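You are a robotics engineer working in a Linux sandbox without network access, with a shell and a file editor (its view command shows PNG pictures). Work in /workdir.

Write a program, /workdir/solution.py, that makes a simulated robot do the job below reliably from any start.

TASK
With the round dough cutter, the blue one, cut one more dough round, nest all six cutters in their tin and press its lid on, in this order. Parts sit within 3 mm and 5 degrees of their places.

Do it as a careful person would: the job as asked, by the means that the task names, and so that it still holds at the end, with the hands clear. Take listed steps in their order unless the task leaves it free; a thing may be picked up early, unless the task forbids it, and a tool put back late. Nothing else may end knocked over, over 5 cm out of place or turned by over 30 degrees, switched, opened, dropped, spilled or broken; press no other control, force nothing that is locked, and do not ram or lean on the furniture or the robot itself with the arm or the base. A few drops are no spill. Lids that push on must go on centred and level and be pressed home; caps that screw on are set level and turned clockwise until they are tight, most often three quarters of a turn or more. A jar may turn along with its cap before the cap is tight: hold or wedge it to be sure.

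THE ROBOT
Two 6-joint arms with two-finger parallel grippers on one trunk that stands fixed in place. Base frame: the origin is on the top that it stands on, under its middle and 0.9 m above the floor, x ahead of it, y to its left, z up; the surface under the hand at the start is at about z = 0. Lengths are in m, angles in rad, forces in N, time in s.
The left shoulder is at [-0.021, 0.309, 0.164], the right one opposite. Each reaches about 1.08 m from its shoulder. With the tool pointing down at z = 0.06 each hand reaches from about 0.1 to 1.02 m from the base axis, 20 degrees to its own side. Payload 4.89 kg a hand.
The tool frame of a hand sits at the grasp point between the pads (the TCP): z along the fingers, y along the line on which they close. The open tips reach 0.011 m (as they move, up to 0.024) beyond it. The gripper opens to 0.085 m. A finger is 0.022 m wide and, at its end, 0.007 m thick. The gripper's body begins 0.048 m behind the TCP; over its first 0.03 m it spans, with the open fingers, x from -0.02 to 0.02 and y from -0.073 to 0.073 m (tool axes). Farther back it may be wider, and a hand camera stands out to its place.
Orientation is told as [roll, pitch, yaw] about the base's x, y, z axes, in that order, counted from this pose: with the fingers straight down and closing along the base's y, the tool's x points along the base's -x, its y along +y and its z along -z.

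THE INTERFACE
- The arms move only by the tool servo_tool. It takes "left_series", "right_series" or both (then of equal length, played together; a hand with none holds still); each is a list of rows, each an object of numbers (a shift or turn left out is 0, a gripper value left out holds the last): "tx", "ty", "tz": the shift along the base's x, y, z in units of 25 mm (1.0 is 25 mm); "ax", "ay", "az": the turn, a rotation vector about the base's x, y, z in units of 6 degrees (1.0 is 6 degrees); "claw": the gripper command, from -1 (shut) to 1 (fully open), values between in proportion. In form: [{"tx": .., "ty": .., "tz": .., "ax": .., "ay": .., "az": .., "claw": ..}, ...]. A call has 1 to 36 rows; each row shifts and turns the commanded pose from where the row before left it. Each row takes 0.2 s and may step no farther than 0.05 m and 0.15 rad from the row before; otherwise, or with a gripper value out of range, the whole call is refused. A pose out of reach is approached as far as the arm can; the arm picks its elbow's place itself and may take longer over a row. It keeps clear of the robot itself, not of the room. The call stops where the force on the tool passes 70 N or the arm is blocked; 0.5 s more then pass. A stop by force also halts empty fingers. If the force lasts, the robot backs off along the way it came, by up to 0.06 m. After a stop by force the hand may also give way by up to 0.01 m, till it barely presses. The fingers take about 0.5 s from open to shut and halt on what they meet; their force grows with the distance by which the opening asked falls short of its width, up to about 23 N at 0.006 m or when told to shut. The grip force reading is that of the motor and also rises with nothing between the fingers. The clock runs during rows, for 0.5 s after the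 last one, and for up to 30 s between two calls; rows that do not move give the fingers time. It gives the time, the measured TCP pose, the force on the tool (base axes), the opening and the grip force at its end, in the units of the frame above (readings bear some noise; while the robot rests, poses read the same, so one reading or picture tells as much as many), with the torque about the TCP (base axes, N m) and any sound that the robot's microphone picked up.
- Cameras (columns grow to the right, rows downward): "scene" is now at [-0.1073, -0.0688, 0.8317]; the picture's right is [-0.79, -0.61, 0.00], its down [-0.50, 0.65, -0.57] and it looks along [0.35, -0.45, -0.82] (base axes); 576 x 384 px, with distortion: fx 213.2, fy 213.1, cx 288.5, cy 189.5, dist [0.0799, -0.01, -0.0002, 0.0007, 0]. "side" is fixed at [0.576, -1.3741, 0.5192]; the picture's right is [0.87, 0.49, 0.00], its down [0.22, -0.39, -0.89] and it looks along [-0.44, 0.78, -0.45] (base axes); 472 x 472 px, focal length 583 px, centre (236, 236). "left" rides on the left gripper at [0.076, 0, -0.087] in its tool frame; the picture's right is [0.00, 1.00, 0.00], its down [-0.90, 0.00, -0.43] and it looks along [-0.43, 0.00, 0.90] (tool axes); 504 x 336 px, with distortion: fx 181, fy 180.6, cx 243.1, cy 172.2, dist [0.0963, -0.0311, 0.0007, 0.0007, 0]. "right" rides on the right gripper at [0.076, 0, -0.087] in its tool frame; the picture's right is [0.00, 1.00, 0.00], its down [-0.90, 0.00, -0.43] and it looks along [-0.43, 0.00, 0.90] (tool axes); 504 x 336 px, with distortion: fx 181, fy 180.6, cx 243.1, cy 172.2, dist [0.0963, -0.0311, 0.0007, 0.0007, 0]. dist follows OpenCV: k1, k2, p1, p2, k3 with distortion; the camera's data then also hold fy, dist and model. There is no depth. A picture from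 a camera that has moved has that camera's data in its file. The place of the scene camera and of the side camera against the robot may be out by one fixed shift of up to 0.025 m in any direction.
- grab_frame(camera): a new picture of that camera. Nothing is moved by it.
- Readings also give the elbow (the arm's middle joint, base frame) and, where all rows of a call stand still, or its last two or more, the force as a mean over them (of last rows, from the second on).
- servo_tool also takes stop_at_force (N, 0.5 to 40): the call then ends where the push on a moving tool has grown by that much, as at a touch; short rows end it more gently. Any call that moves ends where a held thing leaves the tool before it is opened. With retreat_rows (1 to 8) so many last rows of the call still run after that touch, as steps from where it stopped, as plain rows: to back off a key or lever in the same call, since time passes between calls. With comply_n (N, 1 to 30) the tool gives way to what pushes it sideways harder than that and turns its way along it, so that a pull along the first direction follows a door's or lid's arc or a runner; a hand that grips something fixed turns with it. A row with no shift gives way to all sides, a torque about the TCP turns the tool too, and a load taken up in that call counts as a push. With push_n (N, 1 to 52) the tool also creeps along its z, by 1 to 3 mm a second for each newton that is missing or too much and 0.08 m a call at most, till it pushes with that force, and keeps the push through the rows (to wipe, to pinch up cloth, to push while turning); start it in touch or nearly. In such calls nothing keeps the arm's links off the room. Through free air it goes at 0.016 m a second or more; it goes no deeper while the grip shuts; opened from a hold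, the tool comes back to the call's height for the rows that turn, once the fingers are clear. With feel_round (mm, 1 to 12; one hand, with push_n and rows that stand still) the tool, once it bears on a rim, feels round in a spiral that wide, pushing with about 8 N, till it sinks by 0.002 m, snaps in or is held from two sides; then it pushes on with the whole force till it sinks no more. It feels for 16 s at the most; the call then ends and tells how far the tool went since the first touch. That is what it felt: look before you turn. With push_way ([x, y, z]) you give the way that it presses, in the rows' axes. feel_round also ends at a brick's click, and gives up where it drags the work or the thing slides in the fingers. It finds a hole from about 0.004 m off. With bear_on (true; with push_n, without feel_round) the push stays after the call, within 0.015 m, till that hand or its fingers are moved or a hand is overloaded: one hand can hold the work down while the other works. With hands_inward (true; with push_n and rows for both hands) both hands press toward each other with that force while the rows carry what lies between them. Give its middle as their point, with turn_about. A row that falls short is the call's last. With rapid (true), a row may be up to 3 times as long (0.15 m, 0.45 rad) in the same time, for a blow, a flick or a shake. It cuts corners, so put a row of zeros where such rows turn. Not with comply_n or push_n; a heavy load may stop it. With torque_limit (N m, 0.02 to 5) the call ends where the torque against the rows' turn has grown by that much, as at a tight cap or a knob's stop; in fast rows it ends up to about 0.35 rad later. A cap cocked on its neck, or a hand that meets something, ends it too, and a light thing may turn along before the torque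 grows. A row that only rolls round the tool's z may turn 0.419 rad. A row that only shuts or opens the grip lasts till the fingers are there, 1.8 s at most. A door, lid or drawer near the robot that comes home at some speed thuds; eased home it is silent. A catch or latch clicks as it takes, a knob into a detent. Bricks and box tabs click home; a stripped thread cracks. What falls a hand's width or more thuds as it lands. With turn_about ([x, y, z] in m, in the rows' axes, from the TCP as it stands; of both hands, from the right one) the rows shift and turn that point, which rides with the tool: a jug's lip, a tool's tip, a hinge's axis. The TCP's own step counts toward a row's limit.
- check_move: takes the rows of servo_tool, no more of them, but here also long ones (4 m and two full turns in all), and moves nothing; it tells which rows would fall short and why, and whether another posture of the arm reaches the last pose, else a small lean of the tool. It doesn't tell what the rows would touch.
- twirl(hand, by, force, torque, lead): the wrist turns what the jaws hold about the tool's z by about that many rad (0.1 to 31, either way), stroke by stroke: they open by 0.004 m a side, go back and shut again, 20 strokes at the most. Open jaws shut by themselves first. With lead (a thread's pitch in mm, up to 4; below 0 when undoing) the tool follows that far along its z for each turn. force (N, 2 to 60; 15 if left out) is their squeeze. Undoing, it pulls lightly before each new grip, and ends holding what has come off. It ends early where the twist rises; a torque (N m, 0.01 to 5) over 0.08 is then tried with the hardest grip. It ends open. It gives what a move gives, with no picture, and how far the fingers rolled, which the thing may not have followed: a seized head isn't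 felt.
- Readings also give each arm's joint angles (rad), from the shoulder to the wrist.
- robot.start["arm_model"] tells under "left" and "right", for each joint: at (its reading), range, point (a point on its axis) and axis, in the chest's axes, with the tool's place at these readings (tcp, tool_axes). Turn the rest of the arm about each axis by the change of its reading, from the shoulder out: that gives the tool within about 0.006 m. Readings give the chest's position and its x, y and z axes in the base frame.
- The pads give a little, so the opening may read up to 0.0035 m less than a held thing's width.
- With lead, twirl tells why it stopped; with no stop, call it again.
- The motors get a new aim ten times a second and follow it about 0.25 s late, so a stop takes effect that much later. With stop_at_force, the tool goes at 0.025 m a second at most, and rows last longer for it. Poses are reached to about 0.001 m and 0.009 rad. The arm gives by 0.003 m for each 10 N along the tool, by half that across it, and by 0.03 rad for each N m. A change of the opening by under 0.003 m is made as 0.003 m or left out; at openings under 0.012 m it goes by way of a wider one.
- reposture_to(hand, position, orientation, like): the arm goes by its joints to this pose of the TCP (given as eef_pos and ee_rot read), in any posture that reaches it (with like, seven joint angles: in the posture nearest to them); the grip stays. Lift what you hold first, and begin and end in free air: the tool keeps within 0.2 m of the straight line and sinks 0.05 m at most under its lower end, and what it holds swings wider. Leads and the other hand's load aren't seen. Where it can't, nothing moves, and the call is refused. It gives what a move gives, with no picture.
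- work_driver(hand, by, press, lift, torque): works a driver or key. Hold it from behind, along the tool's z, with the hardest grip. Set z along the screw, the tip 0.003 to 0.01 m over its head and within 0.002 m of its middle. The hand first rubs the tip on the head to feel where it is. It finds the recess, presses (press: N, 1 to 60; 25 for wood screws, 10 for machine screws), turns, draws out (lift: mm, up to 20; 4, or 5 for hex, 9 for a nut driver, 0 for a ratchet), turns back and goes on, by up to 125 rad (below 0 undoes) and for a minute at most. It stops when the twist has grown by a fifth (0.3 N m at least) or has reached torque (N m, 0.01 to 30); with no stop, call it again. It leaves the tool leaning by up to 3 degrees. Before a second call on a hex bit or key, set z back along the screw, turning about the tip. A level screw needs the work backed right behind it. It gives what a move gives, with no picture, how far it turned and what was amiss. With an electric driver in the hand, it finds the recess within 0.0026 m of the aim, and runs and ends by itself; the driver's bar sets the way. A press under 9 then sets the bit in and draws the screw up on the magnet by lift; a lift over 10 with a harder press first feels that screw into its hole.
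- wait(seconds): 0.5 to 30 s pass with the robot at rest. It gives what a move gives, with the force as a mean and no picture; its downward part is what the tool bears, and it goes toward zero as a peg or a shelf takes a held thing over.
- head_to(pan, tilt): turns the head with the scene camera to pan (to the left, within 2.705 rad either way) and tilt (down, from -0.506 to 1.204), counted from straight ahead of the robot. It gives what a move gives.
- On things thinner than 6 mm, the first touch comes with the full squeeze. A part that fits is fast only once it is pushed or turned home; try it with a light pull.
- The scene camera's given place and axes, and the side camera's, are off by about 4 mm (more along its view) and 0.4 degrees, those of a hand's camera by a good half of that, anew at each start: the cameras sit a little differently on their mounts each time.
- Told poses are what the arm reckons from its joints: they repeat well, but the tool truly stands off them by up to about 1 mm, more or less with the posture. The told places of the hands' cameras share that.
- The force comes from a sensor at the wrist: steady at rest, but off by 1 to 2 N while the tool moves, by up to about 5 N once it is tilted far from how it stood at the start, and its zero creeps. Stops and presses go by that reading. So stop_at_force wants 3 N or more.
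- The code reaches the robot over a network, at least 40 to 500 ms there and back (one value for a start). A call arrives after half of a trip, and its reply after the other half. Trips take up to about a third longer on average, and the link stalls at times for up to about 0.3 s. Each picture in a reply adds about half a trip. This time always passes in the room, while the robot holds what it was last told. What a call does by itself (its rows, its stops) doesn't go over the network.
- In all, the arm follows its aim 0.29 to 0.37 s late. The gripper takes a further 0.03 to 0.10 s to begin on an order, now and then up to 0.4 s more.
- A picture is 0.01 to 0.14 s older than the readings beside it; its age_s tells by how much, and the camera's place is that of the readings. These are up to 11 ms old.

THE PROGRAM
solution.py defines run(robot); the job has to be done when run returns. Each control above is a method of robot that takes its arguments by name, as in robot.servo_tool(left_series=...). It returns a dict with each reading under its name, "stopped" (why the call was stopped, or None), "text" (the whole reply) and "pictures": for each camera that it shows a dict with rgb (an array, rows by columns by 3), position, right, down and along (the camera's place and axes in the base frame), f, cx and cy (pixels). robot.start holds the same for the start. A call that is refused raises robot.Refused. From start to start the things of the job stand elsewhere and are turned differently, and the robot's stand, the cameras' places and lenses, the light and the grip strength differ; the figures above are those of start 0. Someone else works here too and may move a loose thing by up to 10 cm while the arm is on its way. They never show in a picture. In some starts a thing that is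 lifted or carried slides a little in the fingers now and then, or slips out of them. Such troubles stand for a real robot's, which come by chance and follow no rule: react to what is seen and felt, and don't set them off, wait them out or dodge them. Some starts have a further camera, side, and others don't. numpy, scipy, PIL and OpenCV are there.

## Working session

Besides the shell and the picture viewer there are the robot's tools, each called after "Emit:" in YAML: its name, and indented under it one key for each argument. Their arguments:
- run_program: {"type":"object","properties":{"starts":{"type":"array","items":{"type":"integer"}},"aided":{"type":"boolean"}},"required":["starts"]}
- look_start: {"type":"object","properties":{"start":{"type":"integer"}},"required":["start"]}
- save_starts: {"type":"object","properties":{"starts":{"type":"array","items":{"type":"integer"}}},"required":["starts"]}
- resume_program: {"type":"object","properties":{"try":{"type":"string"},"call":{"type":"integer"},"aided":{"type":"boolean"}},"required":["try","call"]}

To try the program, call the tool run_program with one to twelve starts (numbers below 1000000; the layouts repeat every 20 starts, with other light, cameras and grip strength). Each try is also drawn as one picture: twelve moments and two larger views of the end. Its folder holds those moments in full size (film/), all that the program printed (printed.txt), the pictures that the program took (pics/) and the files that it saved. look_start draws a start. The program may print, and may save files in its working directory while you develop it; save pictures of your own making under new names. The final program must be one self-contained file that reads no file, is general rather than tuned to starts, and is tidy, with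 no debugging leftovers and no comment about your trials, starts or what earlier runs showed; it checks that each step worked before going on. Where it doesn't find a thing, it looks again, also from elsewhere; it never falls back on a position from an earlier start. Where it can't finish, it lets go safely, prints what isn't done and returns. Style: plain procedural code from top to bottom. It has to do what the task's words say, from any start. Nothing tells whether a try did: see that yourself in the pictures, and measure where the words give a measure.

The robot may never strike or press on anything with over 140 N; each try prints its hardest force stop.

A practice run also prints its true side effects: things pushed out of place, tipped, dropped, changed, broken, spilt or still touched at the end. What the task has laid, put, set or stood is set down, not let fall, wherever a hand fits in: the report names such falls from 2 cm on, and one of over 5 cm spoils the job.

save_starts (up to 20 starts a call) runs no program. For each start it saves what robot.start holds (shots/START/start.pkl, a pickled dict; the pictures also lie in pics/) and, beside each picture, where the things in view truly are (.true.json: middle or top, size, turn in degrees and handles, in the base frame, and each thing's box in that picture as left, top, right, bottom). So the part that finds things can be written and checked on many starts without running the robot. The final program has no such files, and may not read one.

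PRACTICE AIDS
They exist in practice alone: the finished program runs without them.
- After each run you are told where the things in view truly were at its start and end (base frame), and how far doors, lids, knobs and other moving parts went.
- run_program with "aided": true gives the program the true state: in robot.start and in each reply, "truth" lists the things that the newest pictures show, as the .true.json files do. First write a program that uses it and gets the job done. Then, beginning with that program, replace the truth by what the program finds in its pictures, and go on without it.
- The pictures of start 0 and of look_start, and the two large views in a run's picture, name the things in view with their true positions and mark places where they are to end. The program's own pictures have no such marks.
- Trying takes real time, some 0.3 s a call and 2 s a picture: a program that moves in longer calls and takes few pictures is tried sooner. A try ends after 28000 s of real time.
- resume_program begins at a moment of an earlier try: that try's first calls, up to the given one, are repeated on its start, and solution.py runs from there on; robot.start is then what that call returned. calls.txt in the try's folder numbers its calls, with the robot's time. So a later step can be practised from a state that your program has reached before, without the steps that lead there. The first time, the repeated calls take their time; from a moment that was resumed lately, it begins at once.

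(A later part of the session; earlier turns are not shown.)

View /workdir/runs/002_start1/pics/000_side.png

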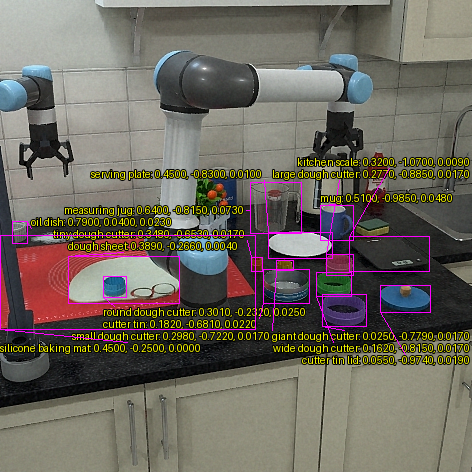

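```bash
cd /workdir; cat > truth.py <<'E'
import json,glob,pickle
def truth(s):
    T={}
    for f in sorted(glob.glob(f'shots/{s}/pics/*.true.json')):
        for t in json.load(open(f))['things']: T.setdefault(t['name'],t)
    return T
def start(s): return pickle.load(open(f'shots/{s}/start.pkl','rb'))
if __name__=='__main__':
  allT=[truth(s) for s in range(20)]
  names=sorted({n for T in allT for n in T})
  for n in names:
    print(n)
    last=None
    for s,T in enumerate(allT):
        t=T.get(n)
        if t:
            r=(t['centre'],t.get('size'),t.get('yaw'),t.get('tilt'),t.get('corners'))
            if r!=last: print('  ',s,*r)
            last=r
  for s in range(20):
    S=start(s); print(s,S['left_eef_pos'],S['left_ee_rot'],S['right_eef_pos'],S['right_ee_rot'],S['head pan, tilt'],[(c,p['f'],p['rgb'].shape[:2]) for c,p in S['pictures'].items()])
E
python3 truth.py
```

```text
artificial mandarin plant
   4 [0.568, -0.518, 0.119] [0.261, 0.202, 0.237] -40.0 0 None
bag of flour
   11 [0.82, 0.19, 0.094] [0.121, 0.081, 0.188] -85.0 0 None
cutter tin
   0 [0.181, -0.687, 0.022] [0.123, 0.123, 0.043] -93.0 0 None
   1 [0.182, -0.681, 0.022] [0.123, 0.123, 0.043] -94.0 0 None
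   2 [0.183, -0.588, 0.022] [0.123, 0.123, 0.043] -92.0 0 None
   3 [0.191, -0.674, 0.022] [0.123, 0.123, 0.043] -88.0 0 None
   4 [0.185, -0.669, 0.022] [0.123, 0.123, 0.043] -91.0 0 None
   5 [0.188, -0.675, 0.022] [0.123, 0.123, 0.043] -90.0 0 None
   6 [0.183, -0.681, 0.022] [0.123, 0.123, 0.043] -85.0 0 None
   7 [0.188, -0.675, 0.022] [0.123, 0.123, 0.043] -90.0 0 None
   9 [0.195, -0.728, 0.022] [0.123, 0.123, 0.043] -86.0 0 None
   10 [0.182, -0.683, 0.022] [0.123, 0.123, 0.043] -88.0 0 None
   11 [0.188, -0.675, 0.022] [0.123, 0.123, 0.043] -90.0 0 None
   12 [0.184, -0.627, 0.022] [0.123, 0.123, 0.043] -87.0 0 None
   13 [0.189, -0.589, 0.022] [0.123, 0.123, 0.043] -92.0 0 None
   14 [0.188, -0.725, 0.022] [0.123, 0.123, 0.043] -90.0 0 None
   15 [0.192, -0.582, 0.022] [0.123, 0.123, 0.043] -87.0 0 None
   16 [0.188, -0.675, 0.022] [0.123, 0.123, 0.043] -90.0 0 None
   17 [0.184, -0.673, 0.022] [0.123, 0.123, 0.043] -91.0 0 None
   18 [0.188, -0.675, 0.022] [0.123, 0.123, 0.043] -90.0 0 None
cutter tin lid
   0 [0.059, -0.973, 0.019] [0.131, 0.131, 0.038] 19.0 0 None
   1 [0.055, -0.974, 0.019] [0.131, 0.131, 0.038] 114.0 0 None
   2 [0.056, -0.883, 0.019] [0.131, 0.131, 0.038] -126.0 0 None
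   3 [0.039, -1.018, 0.019] [0.131, 0.131, 0.038] 4.0 0 None
   4 [0.011, -0.942, 0.019] [0.131, 0.131, 0.038] 80.0 0 None
   5 [0.079, -0.982, 0.019] [0.131, 0.131, 0.038] 176.0 0 None
   6 [0.076, -0.951, 0.019] [0.131, 0.131, 0.038] 98.0 0 None
   7 [0.055, -1.062, 0.019] [0.131, 0.131, 0.038] -73.0 0 None
   8 [0.093, -1.064, 0.019] [0.131, 0.131, 0.038] -14.0 0 None
   9 [0.08, -1.066, 0.019] [0.131, 0.131, 0.038] 95.0 0 None
   10 [0.016, -0.992, 0.019] [0.131, 0.131, 0.038] -175.0 0 None
   11 [0.096, -1.07, 0.019] [0.131, 0.131, 0.038] -43.0 0 None
   12 [0.008, -0.928, 0.019] [0.131, 0.131, 0.038] 30.0 0 None
   13 [0.007, -0.914, 0.019] [0.131, 0.131, 0.038] 177.0 0 None
   14 [0.05, -1.031, 0.019] [0.131, 0.131, 0.038] -80.0 0 None
   15 [0.045, -0.893, 0.019] [0.131, 0.131, 0.038] 133.0 0 None
   16 [0.091, -0.983, 0.019] [0.131, 0.131, 0.038] -65.0 0 None
   17 [0.104, -1.014, 0.019] [0.131, 0.131, 0.038] -174.0 0 None
   18 [0.022, -0.93, 0.019] [0.131, 0.131, 0.038] -102.0 0 None
   19 [0.108, -0.992, 0.019] [0.131, 0.131, 0.038] -72.0 0 None
dough round
   2 [0.274, -0.204, 0.006] None None None [[0.295, -0.188, 0.009], [0.259, -0.182, 0.007], [0.254, -0.219, 0.01], [0.288, -0.225, 0.009]]
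   3 [0.274, -0.304, 0.006] None None None [[0.294, -0.288, 0.009], [0.259, -0.282, 0.007], [0.253, -0.319, 0.01], [0.288, -0.325, 0.009]]
   4 [0.284, -0.364, 0.005] None None None [[0.305, -0.381, 0.001], [0.306, -0.346, 0.001], [0.265, -0.344, 0.001], [0.264, -0.384, 0.001]]
dough scrap
   2 [0.252, -0.245, 0.004] None None None [[0.256, -0.279, 0.007], [0.268, -0.234, 0.001], [0.241, -0.22, 0.001], [0.255, -0.279, 0.007]]
   4 [0.252, -0.345, 0.004] None None None [[0.256, -0.379, 0.007], [0.268, -0.334, 0.001], [0.241, -0.32, 0.001], [0.255, -0.379, 0.007]]
dough sheet
   0 [0.389, -0.266, 0.004] None None None [[0.494, -0.379, 0.008], [0.482, -0.166, 0.008], [0.276, -0.133, 0.008], [0.267, -0.394, 0.008]]
   2 [0.389, -0.166, 0.004] None None None [[0.494, -0.279, 0.008], [0.482, -0.066, 0.008], [0.276, -0.033, 0.008], [0.267, -0.294, 0.008]]
   3 [0.389, -0.266, 0.004] None None None [[0.494, -0.379, 0.008], [0.482, -0.166, 0.008], [0.276, -0.133, 0.008], [0.267, -0.394, 0.008]]
   9 [0.389, -0.316, 0.004] None None None [[0.494, -0.429, 0.008], [0.482, -0.216, 0.008], [0.276, -0.183, 0.008], [0.267, -0.444, 0.008]]
   10 [0.389, -0.266, 0.004] None None None [[0.494, -0.379, 0.008], [0.482, -0.166, 0.008], [0.276, -0.133, 0.008], [0.267, -0.394, 0.008]]
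   12 [0.389, -0.216, 0.004] None None None [[0.494, -0.329, 0.008], [0.482, -0.116, 0.008], [0.276, -0.083, 0.008], [0.267, -0.344, 0.008]]
   13 [0.389, -0.166, 0.004] None None None [[0.494, -0.279, 0.008], [0.482, -0.066, 0.008], [0.276, -0.033, 0.008], [0.267, -0.294, 0.008]]
   14 [0.389, -0.316, 0.004] None None None [[0.494, -0.429, 0.008], [0.482, -0.216, 0.008], [0.276, -0.183, 0.008], [0.267, -0.444, 0.008]]
   15 [0.389, -0.166, 0.004] None None None [[0.494, -0.279, 0.008], [0.482, -0.066, 0.008], [0.276, -0.033, 0.008], [0.267, -0.294, 0.008]]
   16 [0.389, -0.266, 0.004] None None None [[0.494, -0.379, 0.008], [0.482, -0.166, 0.008], [0.276, -0.133, 0.008], [0.267, -0.394, 0.008]]
giant dough cutter
   0 [0.03, -0.761, 0.017] [0.111, 0.111, 0.034] 172.0 0 None
   1 [0.025, -0.779, 0.017] [0.111, 0.111, 0.034] 158.0 0 None
   2 [0.012, -0.66, 0.017] [0.111, 0.111, 0.034] 120.0 0 None
   3 [0.018, -0.818, 0.017] [0.111, 0.111, 0.034] -157.0 0 None
   4 [-0.029, -0.695, 0.017] [0.111, 0.111, 0.034] 175.0 0 None
   5 [0.023, -0.631, 0.017] [0.111, 0.111, 0.034] 42.0 0 None
   6 [0.0, -0.649, 0.017] [0.111, 0.111, 0.034] 166.0 0 None
   7 [0.005, -0.733, 0.017] [0.111, 0.111, 0.034] 117.0 0 None
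   8 [-0.005, -0.731, 0.017] [0.111, 0.111, 0.034] -75.0 0 None
   9 [0.019, -0.676, 0.017] [0.111, 0.111, 0.034] -68.0 0 None
   10 [-0.012, -0.727, 0.017] [0.111, 0.111, 0.034] 80.0 0 None
   11 [0.035, -0.784, 0.017] [0.111, 0.111, 0.034] -79.0 0 None
   12 [0.024, -0.712, 0.017] [0.111, 0.111, 0.034] 156.0 0 None
   13 [0.016, -0.633, 0.017] [0.111, 0.111, 0.034] 125.0 0 None
   14 [0.029, -0.716, 0.017] [0.111, 0.111, 0.034] -117.0 0 None
   15 [0.004, -0.654, 0.017] [0.111, 0.111, 0.034] -160.0 0 None
   16 [0.021, -0.757, 0.017] [0.111, 0.111, 0.034] 53.0 0 None
   17 [0.018, -0.776, 0.017] [0.111, 0.111, 0.034] -68.0 0 None
   18 [0.001, -0.66, 0.017] [0.111, 0.111, 0.034] -75.0 0 None
   19 [-0.017, -0.832, 0.017] [0.111, 0.111, 0.034] -4.0 0 None
kettle lid
   0 [0.715, -1.017, 0.215] None None None None
kettle switch
   10 [0.606, -1.032, 0.038] None None None None
   12 [0.606, -0.982, 0.038] None None None None
   13 [0.606, -0.932, 0.038] None None None None
   18 [0.606, -1.032, 0.038] None None None None
kitchen scale
   0 [0.32, -1.07, 0.009] [0.17, 0.22, 0.018] -90.0 0 None
   2 [0.32, -0.97, 0.009] [0.17, 0.22, 0.018] -90.0 0 None
   3 [0.32, -1.07, 0.009] [0.17, 0.22, 0.018] -90.0 0 None
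   9 [0.32, -1.12, 0.009] [0.17, 0.22, 0.018] -90.0 0 None
   10 [0.32, -1.07, 0.009] [0.17, 0.22, 0.018] -90.0 0 None
   12 [0.32, -1.02, 0.009] [0.17, 0.22, 0.018] -90.0 0 None
   13 [0.32, -0.97, 0.009] [0.17, 0.22, 0.018] -90.0 0 None
   14 [0.32, -1.12, 0.009] [0.17, 0.22, 0.018] -90.0 0 None
   15 [0.32, -0.97, 0.009] [0.17, 0.22, 0.018] -90.0 0 None
   16 [0.32, -1.07, 0.009] [0.17, 0.22, 0.018] -90.0 0 None
kitchen scale tare button
   1 [0.234, -1.125, 0.019] None None None None
   2 [0.234, -1.025, 0.019] None None None None
   5 [0.234, -1.125, 0.019] None None None None
   9 [0.234, -1.175, 0.019] None None None None
   10 [0.234, -1.125, 0.019] None None None None
   12 [0.234, -1.075, 0.019] None None None None
   13 [0.234, -1.025, 0.019] None None None None
   14 [0.234, -1.175, 0.019] None None None None
   15 [0.234, -1.025, 0.019] None None None None
   16 [0.234, -1.125, 0.019] None None None None
large dough cutter
   0 [0.213, -0.921, 0.017] [0.079, 0.079, 0.034] 175.0 0 None
   1 [0.277, -0.885, 0.017] [0.079, 0.079, 0.034] -29.0 0 None
   2 [0.269, -0.775, 0.017] [0.079, 0.079, 0.034] -21.0 0 None
   3 [0.272, -0.88, 0.017] [0.079, 0.079, 0.034] -21.0 0 None
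   4 [0.275, -0.875, 0.017] [0.079, 0.079, 0.034] -33.0 0 None
   5 [0.281, -0.879, 0.017] [0.079, 0.079, 0.034] -28.0 0 None
   6 [0.271, -0.883, 0.017] [0.079, 0.079, 0.034] -53.0 0 None
   7 [0.284, -0.851, 0.017] [0.079, 0.079, 0.034] 1.0 0 None
   8 [0.222, -0.923, 0.017] [0.079, 0.079, 0.034] -174.0 0 None
   9 [0.285, -0.962, 0.017] [0.079, 0.079, 0.034] -12.0 0 None
   10 [0.271, -0.867, 0.017] [0.079, 0.079, 0.034] -39.0 0 None
   11 [0.282, -0.816, 0.017] [0.079, 0.079, 0.034] 121.0 0 None
   12 [0.171, -0.874, 0.017] [0.079, 0.079, 0.034] -178.0 0 None
   13 [0.277, -0.749, 0.017] [0.079, 0.079, 0.034] -20.0 0 None
   14 [0.289, -0.908, 0.017] [0.079, 0.079, 0.034] -9.0 0 None
   15 [0.289, -0.777, 0.017] [0.079, 0.079, 0.034] 88.0 0 None
   16 [0.28, -0.898, 0.017] [0.079, 0.079, 0.034] 176.0 0 None
   17 [0.289, -0.921, 0.017] [0.079, 0.079, 0.034] 1.0 0 None
   18 [0.275, -0.886, 0.017] [0.079, 0.079, 0.034] -32.0 0 None
   19 [0.275, -0.91, 0.017] [0.079, 0.079, 0.034] 178.0 0 None
measuring jug
   0 [0.64, -0.815, 0.073] [0.173, 0.12, 0.145] -120.0 0 None
   9 [0.64, -0.865, 0.073] [0.173, 0.12, 0.145] -120.0 0 None
   10 [0.64, -0.815, 0.073] [0.173, 0.12, 0.145] -120.0 0 None
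   14 [0.64, -0.865, 0.073] [0.173, 0.12, 0.145] -120.0 0 None
   16 [0.64, -0.815, 0.073] [0.173, 0.12, 0.145] -120.0 0 None
mug
   0 [0.51, -0.985, 0.048] [0.116, 0.078, 0.095] -150.0 0 None
   2 [0.51, -0.885, 0.048] [0.116, 0.078, 0.095] -150.0 0 None
   3 [0.51, -0.985, 0.048] [0.116, 0.078, 0.095] -150.0 0 None
   9 [0.51, -1.035, 0.048] [0.116, 0.078, 0.095] -150.0 0 None
   10 [0.51, -0.985, 0.048] [0.116, 0.078, 0.095] -150.0 0 None
   12 [0.51, -0.935, 0.048] [0.116, 0.078, 0.095] -150.0 0 None
   13 [0.51, -0.885, 0.048] [0.116, 0.078, 0.095] -150.0 0 None
   14 [0.51, -1.035, 0.048] [0.116, 0.078, 0.095] -150.0 0 None
   15 [0.51, -0.885, 0.048] [0.116, 0.078, 0.095] -150.0 0 None
   16 [0.51, -0.985, 0.048] [0.116, 0.078, 0.095] -150.0 0 None
oil dish
   1 [0.79, 0.04, 0.023] [0.09, 0.088, 0.046] -90.0 0 None
   15 [0.79, 0.14, 0.023] [0.09, 0.088, 0.046] -90.0 0 None
rolling pin
   0 [0.43, 0.19, 0.028] [0.42, 0.055, 0.055] 2.0 0 None
   9 [0.43, 0.14, 0.028] [0.42, 0.055, 0.055] 2.0 0 None
   11 [0.43, 0.19, 0.028] [0.42, 0.055, 0.055] 2.0 0 None
   14 [0.43, 0.14, 0.028] [0.42, 0.055, 0.055] 2.0 0 None
   16 [0.43, 0.19, 0.028] [0.42, 0.055, 0.055] 2.0 0 None
round dough cutter
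   0 [0.302, -0.232, 0.025] [0.061, 0.061, 0.034] -83.0 0 None
   1 [0.301, -0.232, 0.025] [0.061, 0.061, 0.034] -94.0 0 None
   2 [0.218, -0.413, 0.018] [0.061, 0.061, 0.034] -105.0 0 None
   3 [0.302, -0.232, 0.025] [0.061, 0.061, 0.034] -83.0 0 None
   4 [0.216, -0.194, 0.018] [0.061, 0.061, 0.034] 94.0 0 None
   5 [0.309, -0.228, 0.025] [0.061, 0.061, 0.034] -88.0 0 None
   6 [0.305, -0.232, 0.025] [0.061, 0.061, 0.034] -86.0 0 None
   7 [0.302, -0.232, 0.025] [0.061, 0.061, 0.034] -83.0 0 None
   9 [0.302, -0.282, 0.025] [0.061, 0.061, 0.034] -83.0 0 None
   10 [0.302, -0.232, 0.025] [0.061, 0.061, 0.034] -83.0 0 None
   12 [0.302, -0.182, 0.025] [0.061, 0.061, 0.034] -83.0 0 None
   13 [0.302, -0.132, 0.025] [0.061, 0.061, 0.034] -83.0 0 None
   14 [0.302, -0.282, 0.025] [0.061, 0.061, 0.034] -83.0 0 None
   15 [0.281, -0.374, 0.018] [0.061, 0.061, 0.034] -163.0 0 None
   16 [0.306, -0.23, 0.025] [0.061, 0.061, 0.034] -87.0 0 None
   17 [0.302, -0.232, 0.025] [0.061, 0.061, 0.034] -83.0 0 None
   18 [0.216, -0.239, 0.018] [0.061, 0.061, 0.034] 2.0 0 None
   19 [0.302, -0.232, 0.025] [0.061, 0.061, 0.034] -83.0 0 None
serving plate
   0 [0.45, -0.83, 0.01] [0.2, 0.197, 0.02] -90.0 0 None
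   9 [0.45, -0.88, 0.01] [0.2, 0.197, 0.02] -90.0 0 None
   10 [0.45, -0.83, 0.01] [0.2, 0.197, 0.02] -90.0 0 None
   12 [0.45, -0.78, 0.01] [0.2, 0.197, 0.02] -90.0 0 None
   13 [0.45, -0.73, 0.01] [0.2, 0.197, 0.02] -90.0 0 None
   14 [0.45, -0.88, 0.01] [0.2, 0.197, 0.02] -90.0 0 None
   15 [0.45, -0.73, 0.01] [0.2, 0.197, 0.02] -90.0 0 None
   16 [0.45, -0.83, 0.01] [0.2, 0.197, 0.02] -90.0 0 None
silicone baking mat
   0 [0.45, -0.25, 0.0] None None None [[0.701, -0.6, 0.0], [0.702, 0.1, 0.0], [0.199, 0.1, 0.0], [0.198, -0.6, 0.0]]
   2 [0.45, -0.15, 0.0] None None None [[0.702, -0.5, 0.0], [0.702, 0.2, 0.0], [0.199, 0.2, 0.0], [0.199, -0.5, 0.0]]
   3 [0.45, -0.25, 0.0] None None None [[0.701, -0.6, 0.0], [0.702, 0.1, 0.0], [0.199, 0.1, 0.0], [0.198, -0.6, 0.0]]
   6 [0.45, -0.25, 0.0] None None None [[0.702, -0.6, 0.0], [0.702, 0.1, 0.0], [0.199, 0.1, 0.0], [0.199, -0.6, 0.0]]
   7 [0.45, -0.25, 0.0] None None None [[0.701, -0.6, 0.0], [0.702, 0.1, 0.0], [0.199, 0.1, 0.0], [0.198, -0.6, 0.0]]
   8 [0.45, -0.25, 0.0] None None None [[0.702, -0.6, 0.0], [0.702, 0.1, 0.0], [0.199, 0.1, 0.0], [0.199, -0.6, 0.0]]
   9 [0.45, -0.3, 0.0] None None None [[0.702, -0.65, 0.0], [0.702, 0.05, 0.0], [0.199, 0.05, 0.0], [0.199, -0.65, 0.0]]
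   12 [0.45, -0.2, 0.0] None None None [[0.701, -0.55, 0.0], [0.702, 0.15, 0.0], [0.199, 0.15, 0.0], [0.198, -0.55, 0.0]]
   13 [0.45, -0.15, 0.0] None None None [[0.701, -0.5, 0.0], [0.702, 0.2, 0.0], [0.199, 0.2, 0.0], [0.198, -0.5, 0.0]]
   14 [0.45, -0.3, 0.0] None None None [[0.701, -0.65, 0.0], [0.702, 0.05, 0.0], [0.199, 0.05, 0.0], [0.198, -0.65, 0.0]]
   15 [0.45, -0.15, 0.0] None None None [[0.701, -0.5, 0.0], [0.702, 0.2, 0.0], [0.199, 0.2, 0.0], [0.198, -0.5, 0.0]]
   16 [0.45, -0.25, 0.0] None None None [[0.701, -0.6, 0.0], [0.702, 0.1, 0.0], [0.199, 0.1, 0.0], [0.198, -0.6, 0.0]]
small dough cutter
   0 [0.324, -0.638, 0.017] [0.047, 0.047, 0.034] -102.0 0 None
   1 [0.298, -0.722, 0.017] [0.047, 0.047, 0.034] -145.0 0 None
   2 [0.307, -0.64, 0.017] [0.047, 0.047, 0.034] -106.0 0 None
   3 [0.306, -0.767, 0.017] [0.047, 0.047, 0.034] -170.0 0 None
   4 [0.3, -0.771, 0.017] [0.047, 0.047, 0.034] -51.0 0 None
   5 [0.296, -0.767, 0.017] [0.047, 0.047, 0.034] -60.0 0 None
   6 [0.289, -0.752, 0.017] [0.047, 0.047, 0.034] -69.0 0 None
   7 [0.29, -0.757, 0.017] [0.047, 0.047, 0.034] -69.0 0 None
   8 [0.291, -0.709, 0.017] [0.047, 0.047, 0.034] -91.0 0 None
   9 [0.282, -0.842, 0.017] [0.047, 0.047, 0.034] 6.0 0 None
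   10 [0.286, -0.761, 0.017] [0.047, 0.047, 0.034] -62.0 0 None
   11 [0.309, -0.703, 0.017] [0.047, 0.047, 0.034] -179.0 0 None
   12 [0.312, -0.653, 0.017] [0.047, 0.047, 0.034] -92.0 0 None
   13 [0.353, -0.586, 0.017] [0.047, 0.047, 0.034] 76.0 0 None
   14 [0.294, -0.813, 0.017] [0.047, 0.047, 0.034] -58.0 0 None
   15 [0.306, -0.595, 0.017] [0.047, 0.047, 0.034] -5.0 0 None
   16 [0.278, -0.745, 0.017] [0.047, 0.047, 0.034] -80.0 0 None
   17 [0.294, -0.79, 0.017] [0.047, 0.047, 0.034] -68.0 0 None
   18 [0.256, -0.769, 0.017] [0.047, 0.047, 0.034] -63.0 0 None
   19 [0.284, -0.739, 0.017] [0.047, 0.047, 0.034] -59.0 0 None
sponge
   12 [0.515, -1.07, 0.016] None None None [[0.555, -1.106, 0.003], [0.532, -1.019, 0.003], [0.474, -1.035, 0.003], [0.497, -1.121, 0.029]]
   13 [0.515, -1.02, 0.016] None None None [[0.555, -1.056, 0.003], [0.532, -0.969, 0.003], [0.474, -0.985, 0.003], [0.497, -1.071, 0.029]]
   18 [0.515, -1.12, 0.016] None None None [[0.556, -1.156, 0.003], [0.532, -1.069, 0.003], [0.474, -1.084, 0.003], [0.498, -1.171, 0.029]]
tiny dough cutter
   0 [0.306, -0.715, 0.017] [0.033, 0.033, 0.034] -78.0 0 None
   1 [0.348, -0.653, 0.017] [0.033, 0.033, 0.034] 91.0 0 None
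   2 [0.352, -0.55, 0.017] [0.033, 0.033, 0.034] 74.0 0 None
   3 [0.326, -0.686, 0.017] [0.033, 0.033, 0.034] -166.0 0 None
   4 [0.335, -0.691, 0.017] [0.033, 0.033, 0.034] 141.0 0 None
   5 [0.307, -0.691, 0.017] [0.033, 0.033, 0.034] -80.0 0 None
   6 [0.346, -0.671, 0.017] [0.033, 0.033, 0.034] -31.0 0 None
   7 [0.368, -0.684, 0.017] [0.033, 0.033, 0.034] 156.0 0 None
   8 [0.355, -0.642, 0.017] [0.033, 0.033, 0.034] 70.0 0 None
   9 [0.298, -0.68, 0.017] [0.033, 0.033, 0.034] -103.0 0 None
   10 [0.35, -0.681, 0.017] [0.033, 0.033, 0.034] 23.0 0 None
   11 [0.345, -0.634, 0.017] [0.033, 0.033, 0.034] 3.0 0 None
   12 [0.279, -0.811, 0.017] [0.033, 0.033, 0.034] 171.0 0 None
   13 [0.163, -0.858, 0.017] [0.033, 0.033, 0.034] -52.0 0 None
   14 [0.3, -0.695, 0.017] [0.033, 0.033, 0.034] -66.0 0 None
   15 [0.365, -0.578, 0.017] [0.033, 0.033, 0.034] -169.0 0 None
   16 [0.291, -0.649, 0.017] [0.033, 0.033, 0.034] 127.0 0 None
   17 [0.308, -0.636, 0.017] [0.033, 0.033, 0.034] 122.0 0 None
   18 [0.337, -0.642, 0.017] [0.033, 0.033, 0.034] 127.0 0 None
   19 [0.333, -0.637, 0.017] [0.033, 0.033, 0.034] -141.0 0 None
wide dough cutter
   0 [0.162, -0.815, 0.017] [0.095, 0.095, 0.034] -90.0 0 None
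   2 [0.162, -0.715, 0.017] [0.095, 0.095, 0.034] -90.0 0 None
   3 [0.162, -0.815, 0.017] [0.095, 0.095, 0.034] -90.0 0 None
   8 [0.16, -0.811, 0.017] [0.095, 0.095, 0.034] -83.0 0 None
   9 [0.166, -0.878, 0.017] [0.095, 0.095, 0.034] -89.0 0 None
   10 [0.162, -0.815, 0.017] [0.095, 0.095, 0.034] -90.0 0 None
   12 [0.173, -0.764, 0.017] [0.095, 0.095, 0.034] -91.0 0 None
   13 [0.162, -0.715, 0.017] [0.095, 0.095, 0.034] -90.0 0 None
   14 [0.162, -0.865, 0.017] [0.095, 0.095, 0.034] -90.0 0 None
   15 [0.167, -0.718, 0.017] [0.095, 0.095, 0.034] -97.0 0 None
   16 [0.162, -0.815, 0.017] [0.095, 0.095, 0.034] -90.0 0 None
   17 [0.175, -0.851, 0.017] [0.095, 0.095, 0.034] -72.0 0 None
   18 [0.162, -0.815, 0.017] [0.095, 0.095, 0.034] -90.0 0 None
   19 [0.166, -0.813, 0.017] [0.095, 0.095, 0.034] -92.0 0 None
0 [0.4721, -0.0473, 0.299] [0.0, 0.0, 0.0] [0.3514, -0.8891, 0.329] [0.0, -0.001, 0.0] [-0.916, 0.965] [('scene', 213.2, (384, 576)), ('right', 181.0, (336, 504)), ('left', 181.0, (336, 504)), ('side', 583.1, (472, 472))]
1 [0.553, -0.0928, 0.2788] [0.0, 0.0, -0.002] [0.3513, -0.8927, 0.3079] [0.0, 0.0, 0.001] [-0.838, 1.061] [('scene', 273.6, (384, 576)), ('right', 181.0, (336, 504)), ('left', 181.0, (336, 504)), ('side', 648.4, (472, 472))]
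2 [0.4716, -0.0534, 0.2477] [0.0, -0.002, 0.0] [0.2079, -0.9141, 0.2717] [0.0, 0.0, 0.0] [-0.618, 1.15] [('scene', 283.0, (384, 576)), ('right', 181.0, (336, 504)), ('left', 181.0, (336, 504)), ('side', 505.0, (472, 472))]
3 [0.4664, -0.0893, 0.2613] [0.0, 0.0, 0.0] [0.35, -0.8916, 0.3085] [0.0, 0.0, 0.002] [-0.806, 1.047] [('scene', 220.0, (384, 576)), ('right', 181.0, (336, 504)), ('left', 181.0, (336, 504)), ('side', 343.7, (472, 472))]
4 [0.4655, -0.0923, 0.314] [0.0, 0.0, 0.0] [0.3464, -0.5025, 0.3209] [-0.002, -0.002, 0.001] [-0.827, 0.913] [('scene', 244.4, (384, 576)), ('right', 181.0, (336, 504)), ('left', 181.0, (336, 504)), ('side', 551.5, (472, 472))]
5 [0.4742, -0.0195, 0.2596] [0.0, 0.0, 0.0] [0.3501, -0.8945, 0.2546] [0.0, 0.0, 0.0] [-0.695, 1.068] [('scene', 285.0, (384, 576)), ('right', 181.0, (336, 504)), ('left', 181.0, (336, 504)), ('side', 360.3, (472, 472))]
6 [0.4733, -0.0317, 0.248] [0.002, 0.002, 0.0] [0.3512, -0.889, 0.2962] [0.0, 0.0, 0.0] [-0.752, 1.127] [('scene', 243.8, (384, 576)), ('right', 181.0, (336, 504)), ('left', 181.0, (336, 504)), ('side', 644.2, (472, 472))]
7 [0.5526, -0.0971, 0.2643] [0.0, 0.0, 0.0] [0.3501, -0.8948, 0.344] [0.0, 0.0, 0.0] [-0.951, 0.853] [('scene', 212.8, (384, 576)), ('right', 181.0, (336, 504)), ('left', 181.0, (336, 504)), ('side', 329.7, (472, 472))]
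8 [0.4747, -0.0081, 0.2996] [0.0, 0.0, 0.0] [0.351, -0.8884, 0.2893] [0.0, 0.0, 0.0] [-0.787, 0.887] [('scene', 280.3, (384, 576)), ('right', 181.0, (336, 504)), ('left', 181.0, (336, 504)), ('side', 536.8, (472, 472))]
9 [0.3836, -0.0639, 0.3027] [0.0, 0.0, 0.0] [0.351, -0.8878, 0.2712] [-0.002, 0.0, 0.0] [-0.981, 1.004] [('scene', 274.8, (384, 576)), ('right', 181.0, (336, 504)), ('left', 181.0, (336, 504)), ('side', 363.3, (472, 472))]
10 [0.5594, -0.041, 0.3214] [0.0, 0.0, 0.0] [0.3502, -0.8929, 0.2958] [0.0, 0.0, -0.002] [-0.742, 1.105] [('scene', 226.1, (384, 576)), ('right', 181.0, (336, 504)), ('left', 181.0, (336, 504)), ('side', 545.1, (472, 472))]
11 [0.5606, -0.0178, 0.3316] [0.0, 0.0, 0.002] [0.3499, -0.8937, 0.3504] [-0.002, -0.002, 0.0] [-1.025, 1.075] [('scene', 231.7, (384, 576)), ('right', 181.0, (336, 504)), ('left', 181.0, (336, 504)), ('side', 580.9, (472, 472))]
12 [0.4732, -0.0377, 0.2503] [0.002, 0.0, 0.0] [0.3493, -0.9017, 0.2567] [0.0, 0.0, 0.0] [-0.702, 1.004] [('scene', 234.5, (384, 576)), ('right', 181.0, (336, 504)), ('left', 181.0, (336, 504)), ('side', 482.7, (472, 472))]
13 [0.3854, -0.0463, 0.313] [0.0, 0.0, -0.001] [0.3501, -0.8936, 0.2767] [-0.002, 0.0, 0.001] [-0.714, 0.949] [('scene', 283.4, (384, 576)), ('right', 181.0, (336, 504)), ('left', 181.0, (336, 504)), ('side', 637.4, (472, 472))]
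14 [0.3827, -0.0658, 0.2901] [0.0, 0.0, 0.0] [0.3497, -0.898, 0.2998] [0.0, 0.0, 0.0] [-1.018, 0.956] [('scene', 217.9, (384, 576)), ('right', 181.0, (336, 504)), ('left', 181.0, (336, 504)), ('side', 491.9, (472, 472))]
15 [0.5603, -0.0298, 0.3264] [0.0, 0.0, 0.0] [0.2074, -0.9161, 0.305] [0.0, 0.0, 0.0] [-0.78, 1.005] [('scene', 273.1, (384, 576)), ('right', 181.0, (336, 504)), ('left', 181.0, (336, 504)), ('side', 648.4, (472, 472))]
16 [0.4742, -0.0226, 0.2422] [0.0, 0.0, 0.0] [0.3506, -0.9002, 0.3007] [-0.002, -0.002, 0.003] [-0.744, 1.162] [('scene', 209.6, (384, 576)), ('right', 181.0, (336, 504)), ('left', 181.0, (336, 504)), ('side', 359.5, (472, 472))]
17 [0.4743, -0.0084, 0.297] [0.0, 0.0, 0.0] [0.3497, -0.8976, 0.3137] [0.0, 0.0, 0.0] [-0.977, 1.019] [('scene', 217.4, (384, 576)), ('right', 181.0, (336, 504)), ('left', 181.0, (336, 504)), ('side', 624.3, (472, 472))]
18 [0.3871, -0.034, 0.3409] [0.0, 0.0, 0.0] [0.349, -0.905, 0.276] [0.0, 0.0, 0.0] [-0.983, 1.025] [('scene', 247.0, (384, 576)), ('right', 181.0, (336, 504)), ('left', 181.0, (336, 504)), ('side', 370.9, (472, 472))]
19 [0.4737, -0.0344, 0.2453] [0.0, 0.0, 0.0] [0.3503, -0.8939, 0.256] [0.0, 0.0, 0.0] [-1.035, 1.091] [('scene', 216.8, (384, 576)), ('right', 181.0, (336, 504)), ('left', 181.0, (336, 504)), ('side', 362.1, (472, 472))]
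```

```bash
cd /workdir; cat > mont.py <<'E'
import sys,cv2,numpy as np
def mont(files,out,cols=2,scale=1.0,labels=None):
    ims=[cv2.imread(f) if isinstance(f,str) else f for f in files]
    ims=[cv2.resize(i,None,fx=scale,fy=scale,interpolation=cv2.INTER_CUBIC) for i in ims]
    h=max(i.shape[0] for i in ims);w=max(i.shape[1] for i in ims)
    rows=(len(ims)+cols-1)//cols
    M=np.zeros((rows*h,cols*w,3),np.uint8)
    for k,i in enumerate(ims):
        i=i.copy()
        lab=labels[k] if labels else (files[k][-28:] if isinstance(files[k],str) else str(k))
        cv2.putText(i,lab,(4,14),0,0.45,(0,255,255),1)
        M[k//cols*h:k//cols*h+i.shape[0],k%cols*w:k%cols*w+i.shape[1]]=i
    cv2.imwrite(out,M)
if __name__=='__main__':
    mont(sys.argv[4:],sys.argv[1],int(sys.argv[2]),float(sys.argv[3]))
E
mkdir -p v; python3 mont.py v/a.png 3 1.2 shots/{2,4,15,18,9,13}/pics/000_scene.png;  python3 mont.py v/b.png 3 1.3 shots/{0,2,4,15,18,13}/pics/000_side.png; python3 -c "
from truth import *
for s in range(20):
    S=start(s); print(s,S['arm_model']['right']['point'][0],S['arm_model']['left']['point'][0],S['chest position'],S['pictures']['right']['dist'],S['pictures']['right']['cx'],S['pictures']['scene']['position'])"
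```

```text
0 [0.06, -0.42, 0.0] [0.06, 0.42, 0.0] [-0.0, -0.0001, 0.1641] [ 0.0963 -0.0311  0.0007  0.0007  0.    ] 243.1 [-0.1073 -0.0688  0.8317]
1 [0.06, -0.42, 0.0] [0.06, 0.42, 0.0] [0.0001, -0.0001, 0.164] [ 0.0963 -0.0311  0.0007  0.0007  0.    ] 243.1 [-0.1074 -0.0584  0.8237]
2 [0.06, -0.42, 0.0] [0.06, 0.42, 0.0] [0.0002, -0.0001, 0.164] [ 0.0963 -0.0311  0.0007  0.0007  0.    ] 243.1 [-0.1027 -0.0408  0.8171]
3 [0.06, -0.42, 0.0] [0.06, 0.42, 0.0] [0.0, 0.0, 0.1641] [ 0.0963 -0.0311  0.0007  0.0007  0.    ] 243.1 [-0.1048 -0.0575  0.8249]
4 [0.06, -0.42, 0.0] [0.06, 0.42, 0.0] [-0.0, 0.0, 0.1641] [ 0.0963 -0.0311  0.0007  0.0007  0.    ] 243.1 [-0.0986 -0.0669  0.8363]
5 [0.06, -0.42, 0.0] [0.06, 0.42, 0.0] [0.0, 0.0001, 0.1641] [ 0.0963 -0.0311  0.0007  0.0007  0.    ] 243.1 [-0.1002 -0.0497  0.8231]
6 [0.06, -0.42, 0.0] [0.06, 0.42, 0.0] [-0.0002, 0.0001, 0.164] [ 0.0963 -0.0311  0.0007  0.0007  0.    ] 243.1 [-0.1071 -0.0495  0.8187]
7 [0.06, -0.42, 0.0] [0.06, 0.42, 0.0] [-0.0, 0.0, 0.1641] [ 0.0963 -0.0311  0.0007  0.0007  0.    ] 243.1 [-0.1047 -0.0774  0.8418]
8 [0.06, -0.42, 0.0] [0.06, 0.42, 0.0] [-0.0, -0.0001, 0.1639] [ 0.0963 -0.0311  0.0007  0.0007  0.    ] 243.1 [-0.0945 -0.0658  0.8387]
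9 [0.06, -0.42, 0.0] [0.06, 0.42, 0.0] [-0.0001, -0.0001, 0.1639] [ 0.0963 -0.0311  0.0007  0.0007  0.    ] 243.1 [-0.1135 -0.0694  0.8283]
10 [0.06, -0.42, 0.0] [0.06, 0.42, 0.0] [-0.0, 0.0, 0.1639] [ 0.0963 -0.0311  0.0007  0.0007  0.    ] 243.1 [-0.105  -0.0504  0.8204]
11 [0.06, -0.42, 0.0] [0.06, 0.42, 0.0] [0.0001, -0.0001, 0.164] [ 0.0963 -0.0311  0.0007  0.0007  0.    ] 243.1 [-0.12   -0.066   0.8226]
12 [0.06, -0.42, 0.0] [0.06, 0.42, 0.0] [0.0, -0.0, 0.164] [ 0.0963 -0.0311  0.0007  0.0007  0.    ] 243.1 [-0.0962 -0.0538  0.8283]
13 [0.06, -0.42, 0.0] [0.06, 0.42, 0.0] [0.0001, -0.0, 0.1639] [ 0.0963 -0.0311  0.0007  0.0007  0.    ] 243.1 [-0.0935 -0.0577  0.833 ]
14 [0.06, -0.42, 0.0] [0.06, 0.42, 0.0] [0.0001, 0.0001, 0.164] [ 0.0963 -0.0311  0.0007  0.0007  0.    ] 243.1 [-0.1141 -0.0744  0.8324]
15 [0.06, -0.42, 0.0] [0.06, 0.42, 0.0] [0.0001, -0.0002, 0.164] [ 0.0963 -0.0311  0.0007  0.0007  0.    ] 243.1 [-0.1008 -0.0585  0.8282]
16 [0.06, -0.42, 0.0] [0.06, 0.42, 0.0] [-0.0001, -0.0002, 0.164] [ 0.0963 -0.0311  0.0007  0.0007  0.    ] 243.1 [-0.1092 -0.0468  0.8163]
17 [0.06, -0.42, 0.0] [0.06, 0.42, 0.0] [0.0, -0.0001, 0.1639] [ 0.0963 -0.0311  0.0007  0.0007  0.    ] 243.1 [-0.114  -0.0682  0.8271]
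18 [0.06, -0.42, 0.0] [0.06, 0.42, 0.0] [0.0001, -0.0, 0.164] [ 0.0963 -0.0311  0.0007  0.0007  0.    ] 243.1 [-0.1145 -0.068   0.8267]
19 [0.06, -0.42, 0.0] [0.06, 0.42, 0.0] [-0.0001, -0.0, 0.1639] [ 0.0963 -0.0311  0.0007  0.0007  0.    ] 243.1 [-0.1213 -0.0653  0.8214]
```

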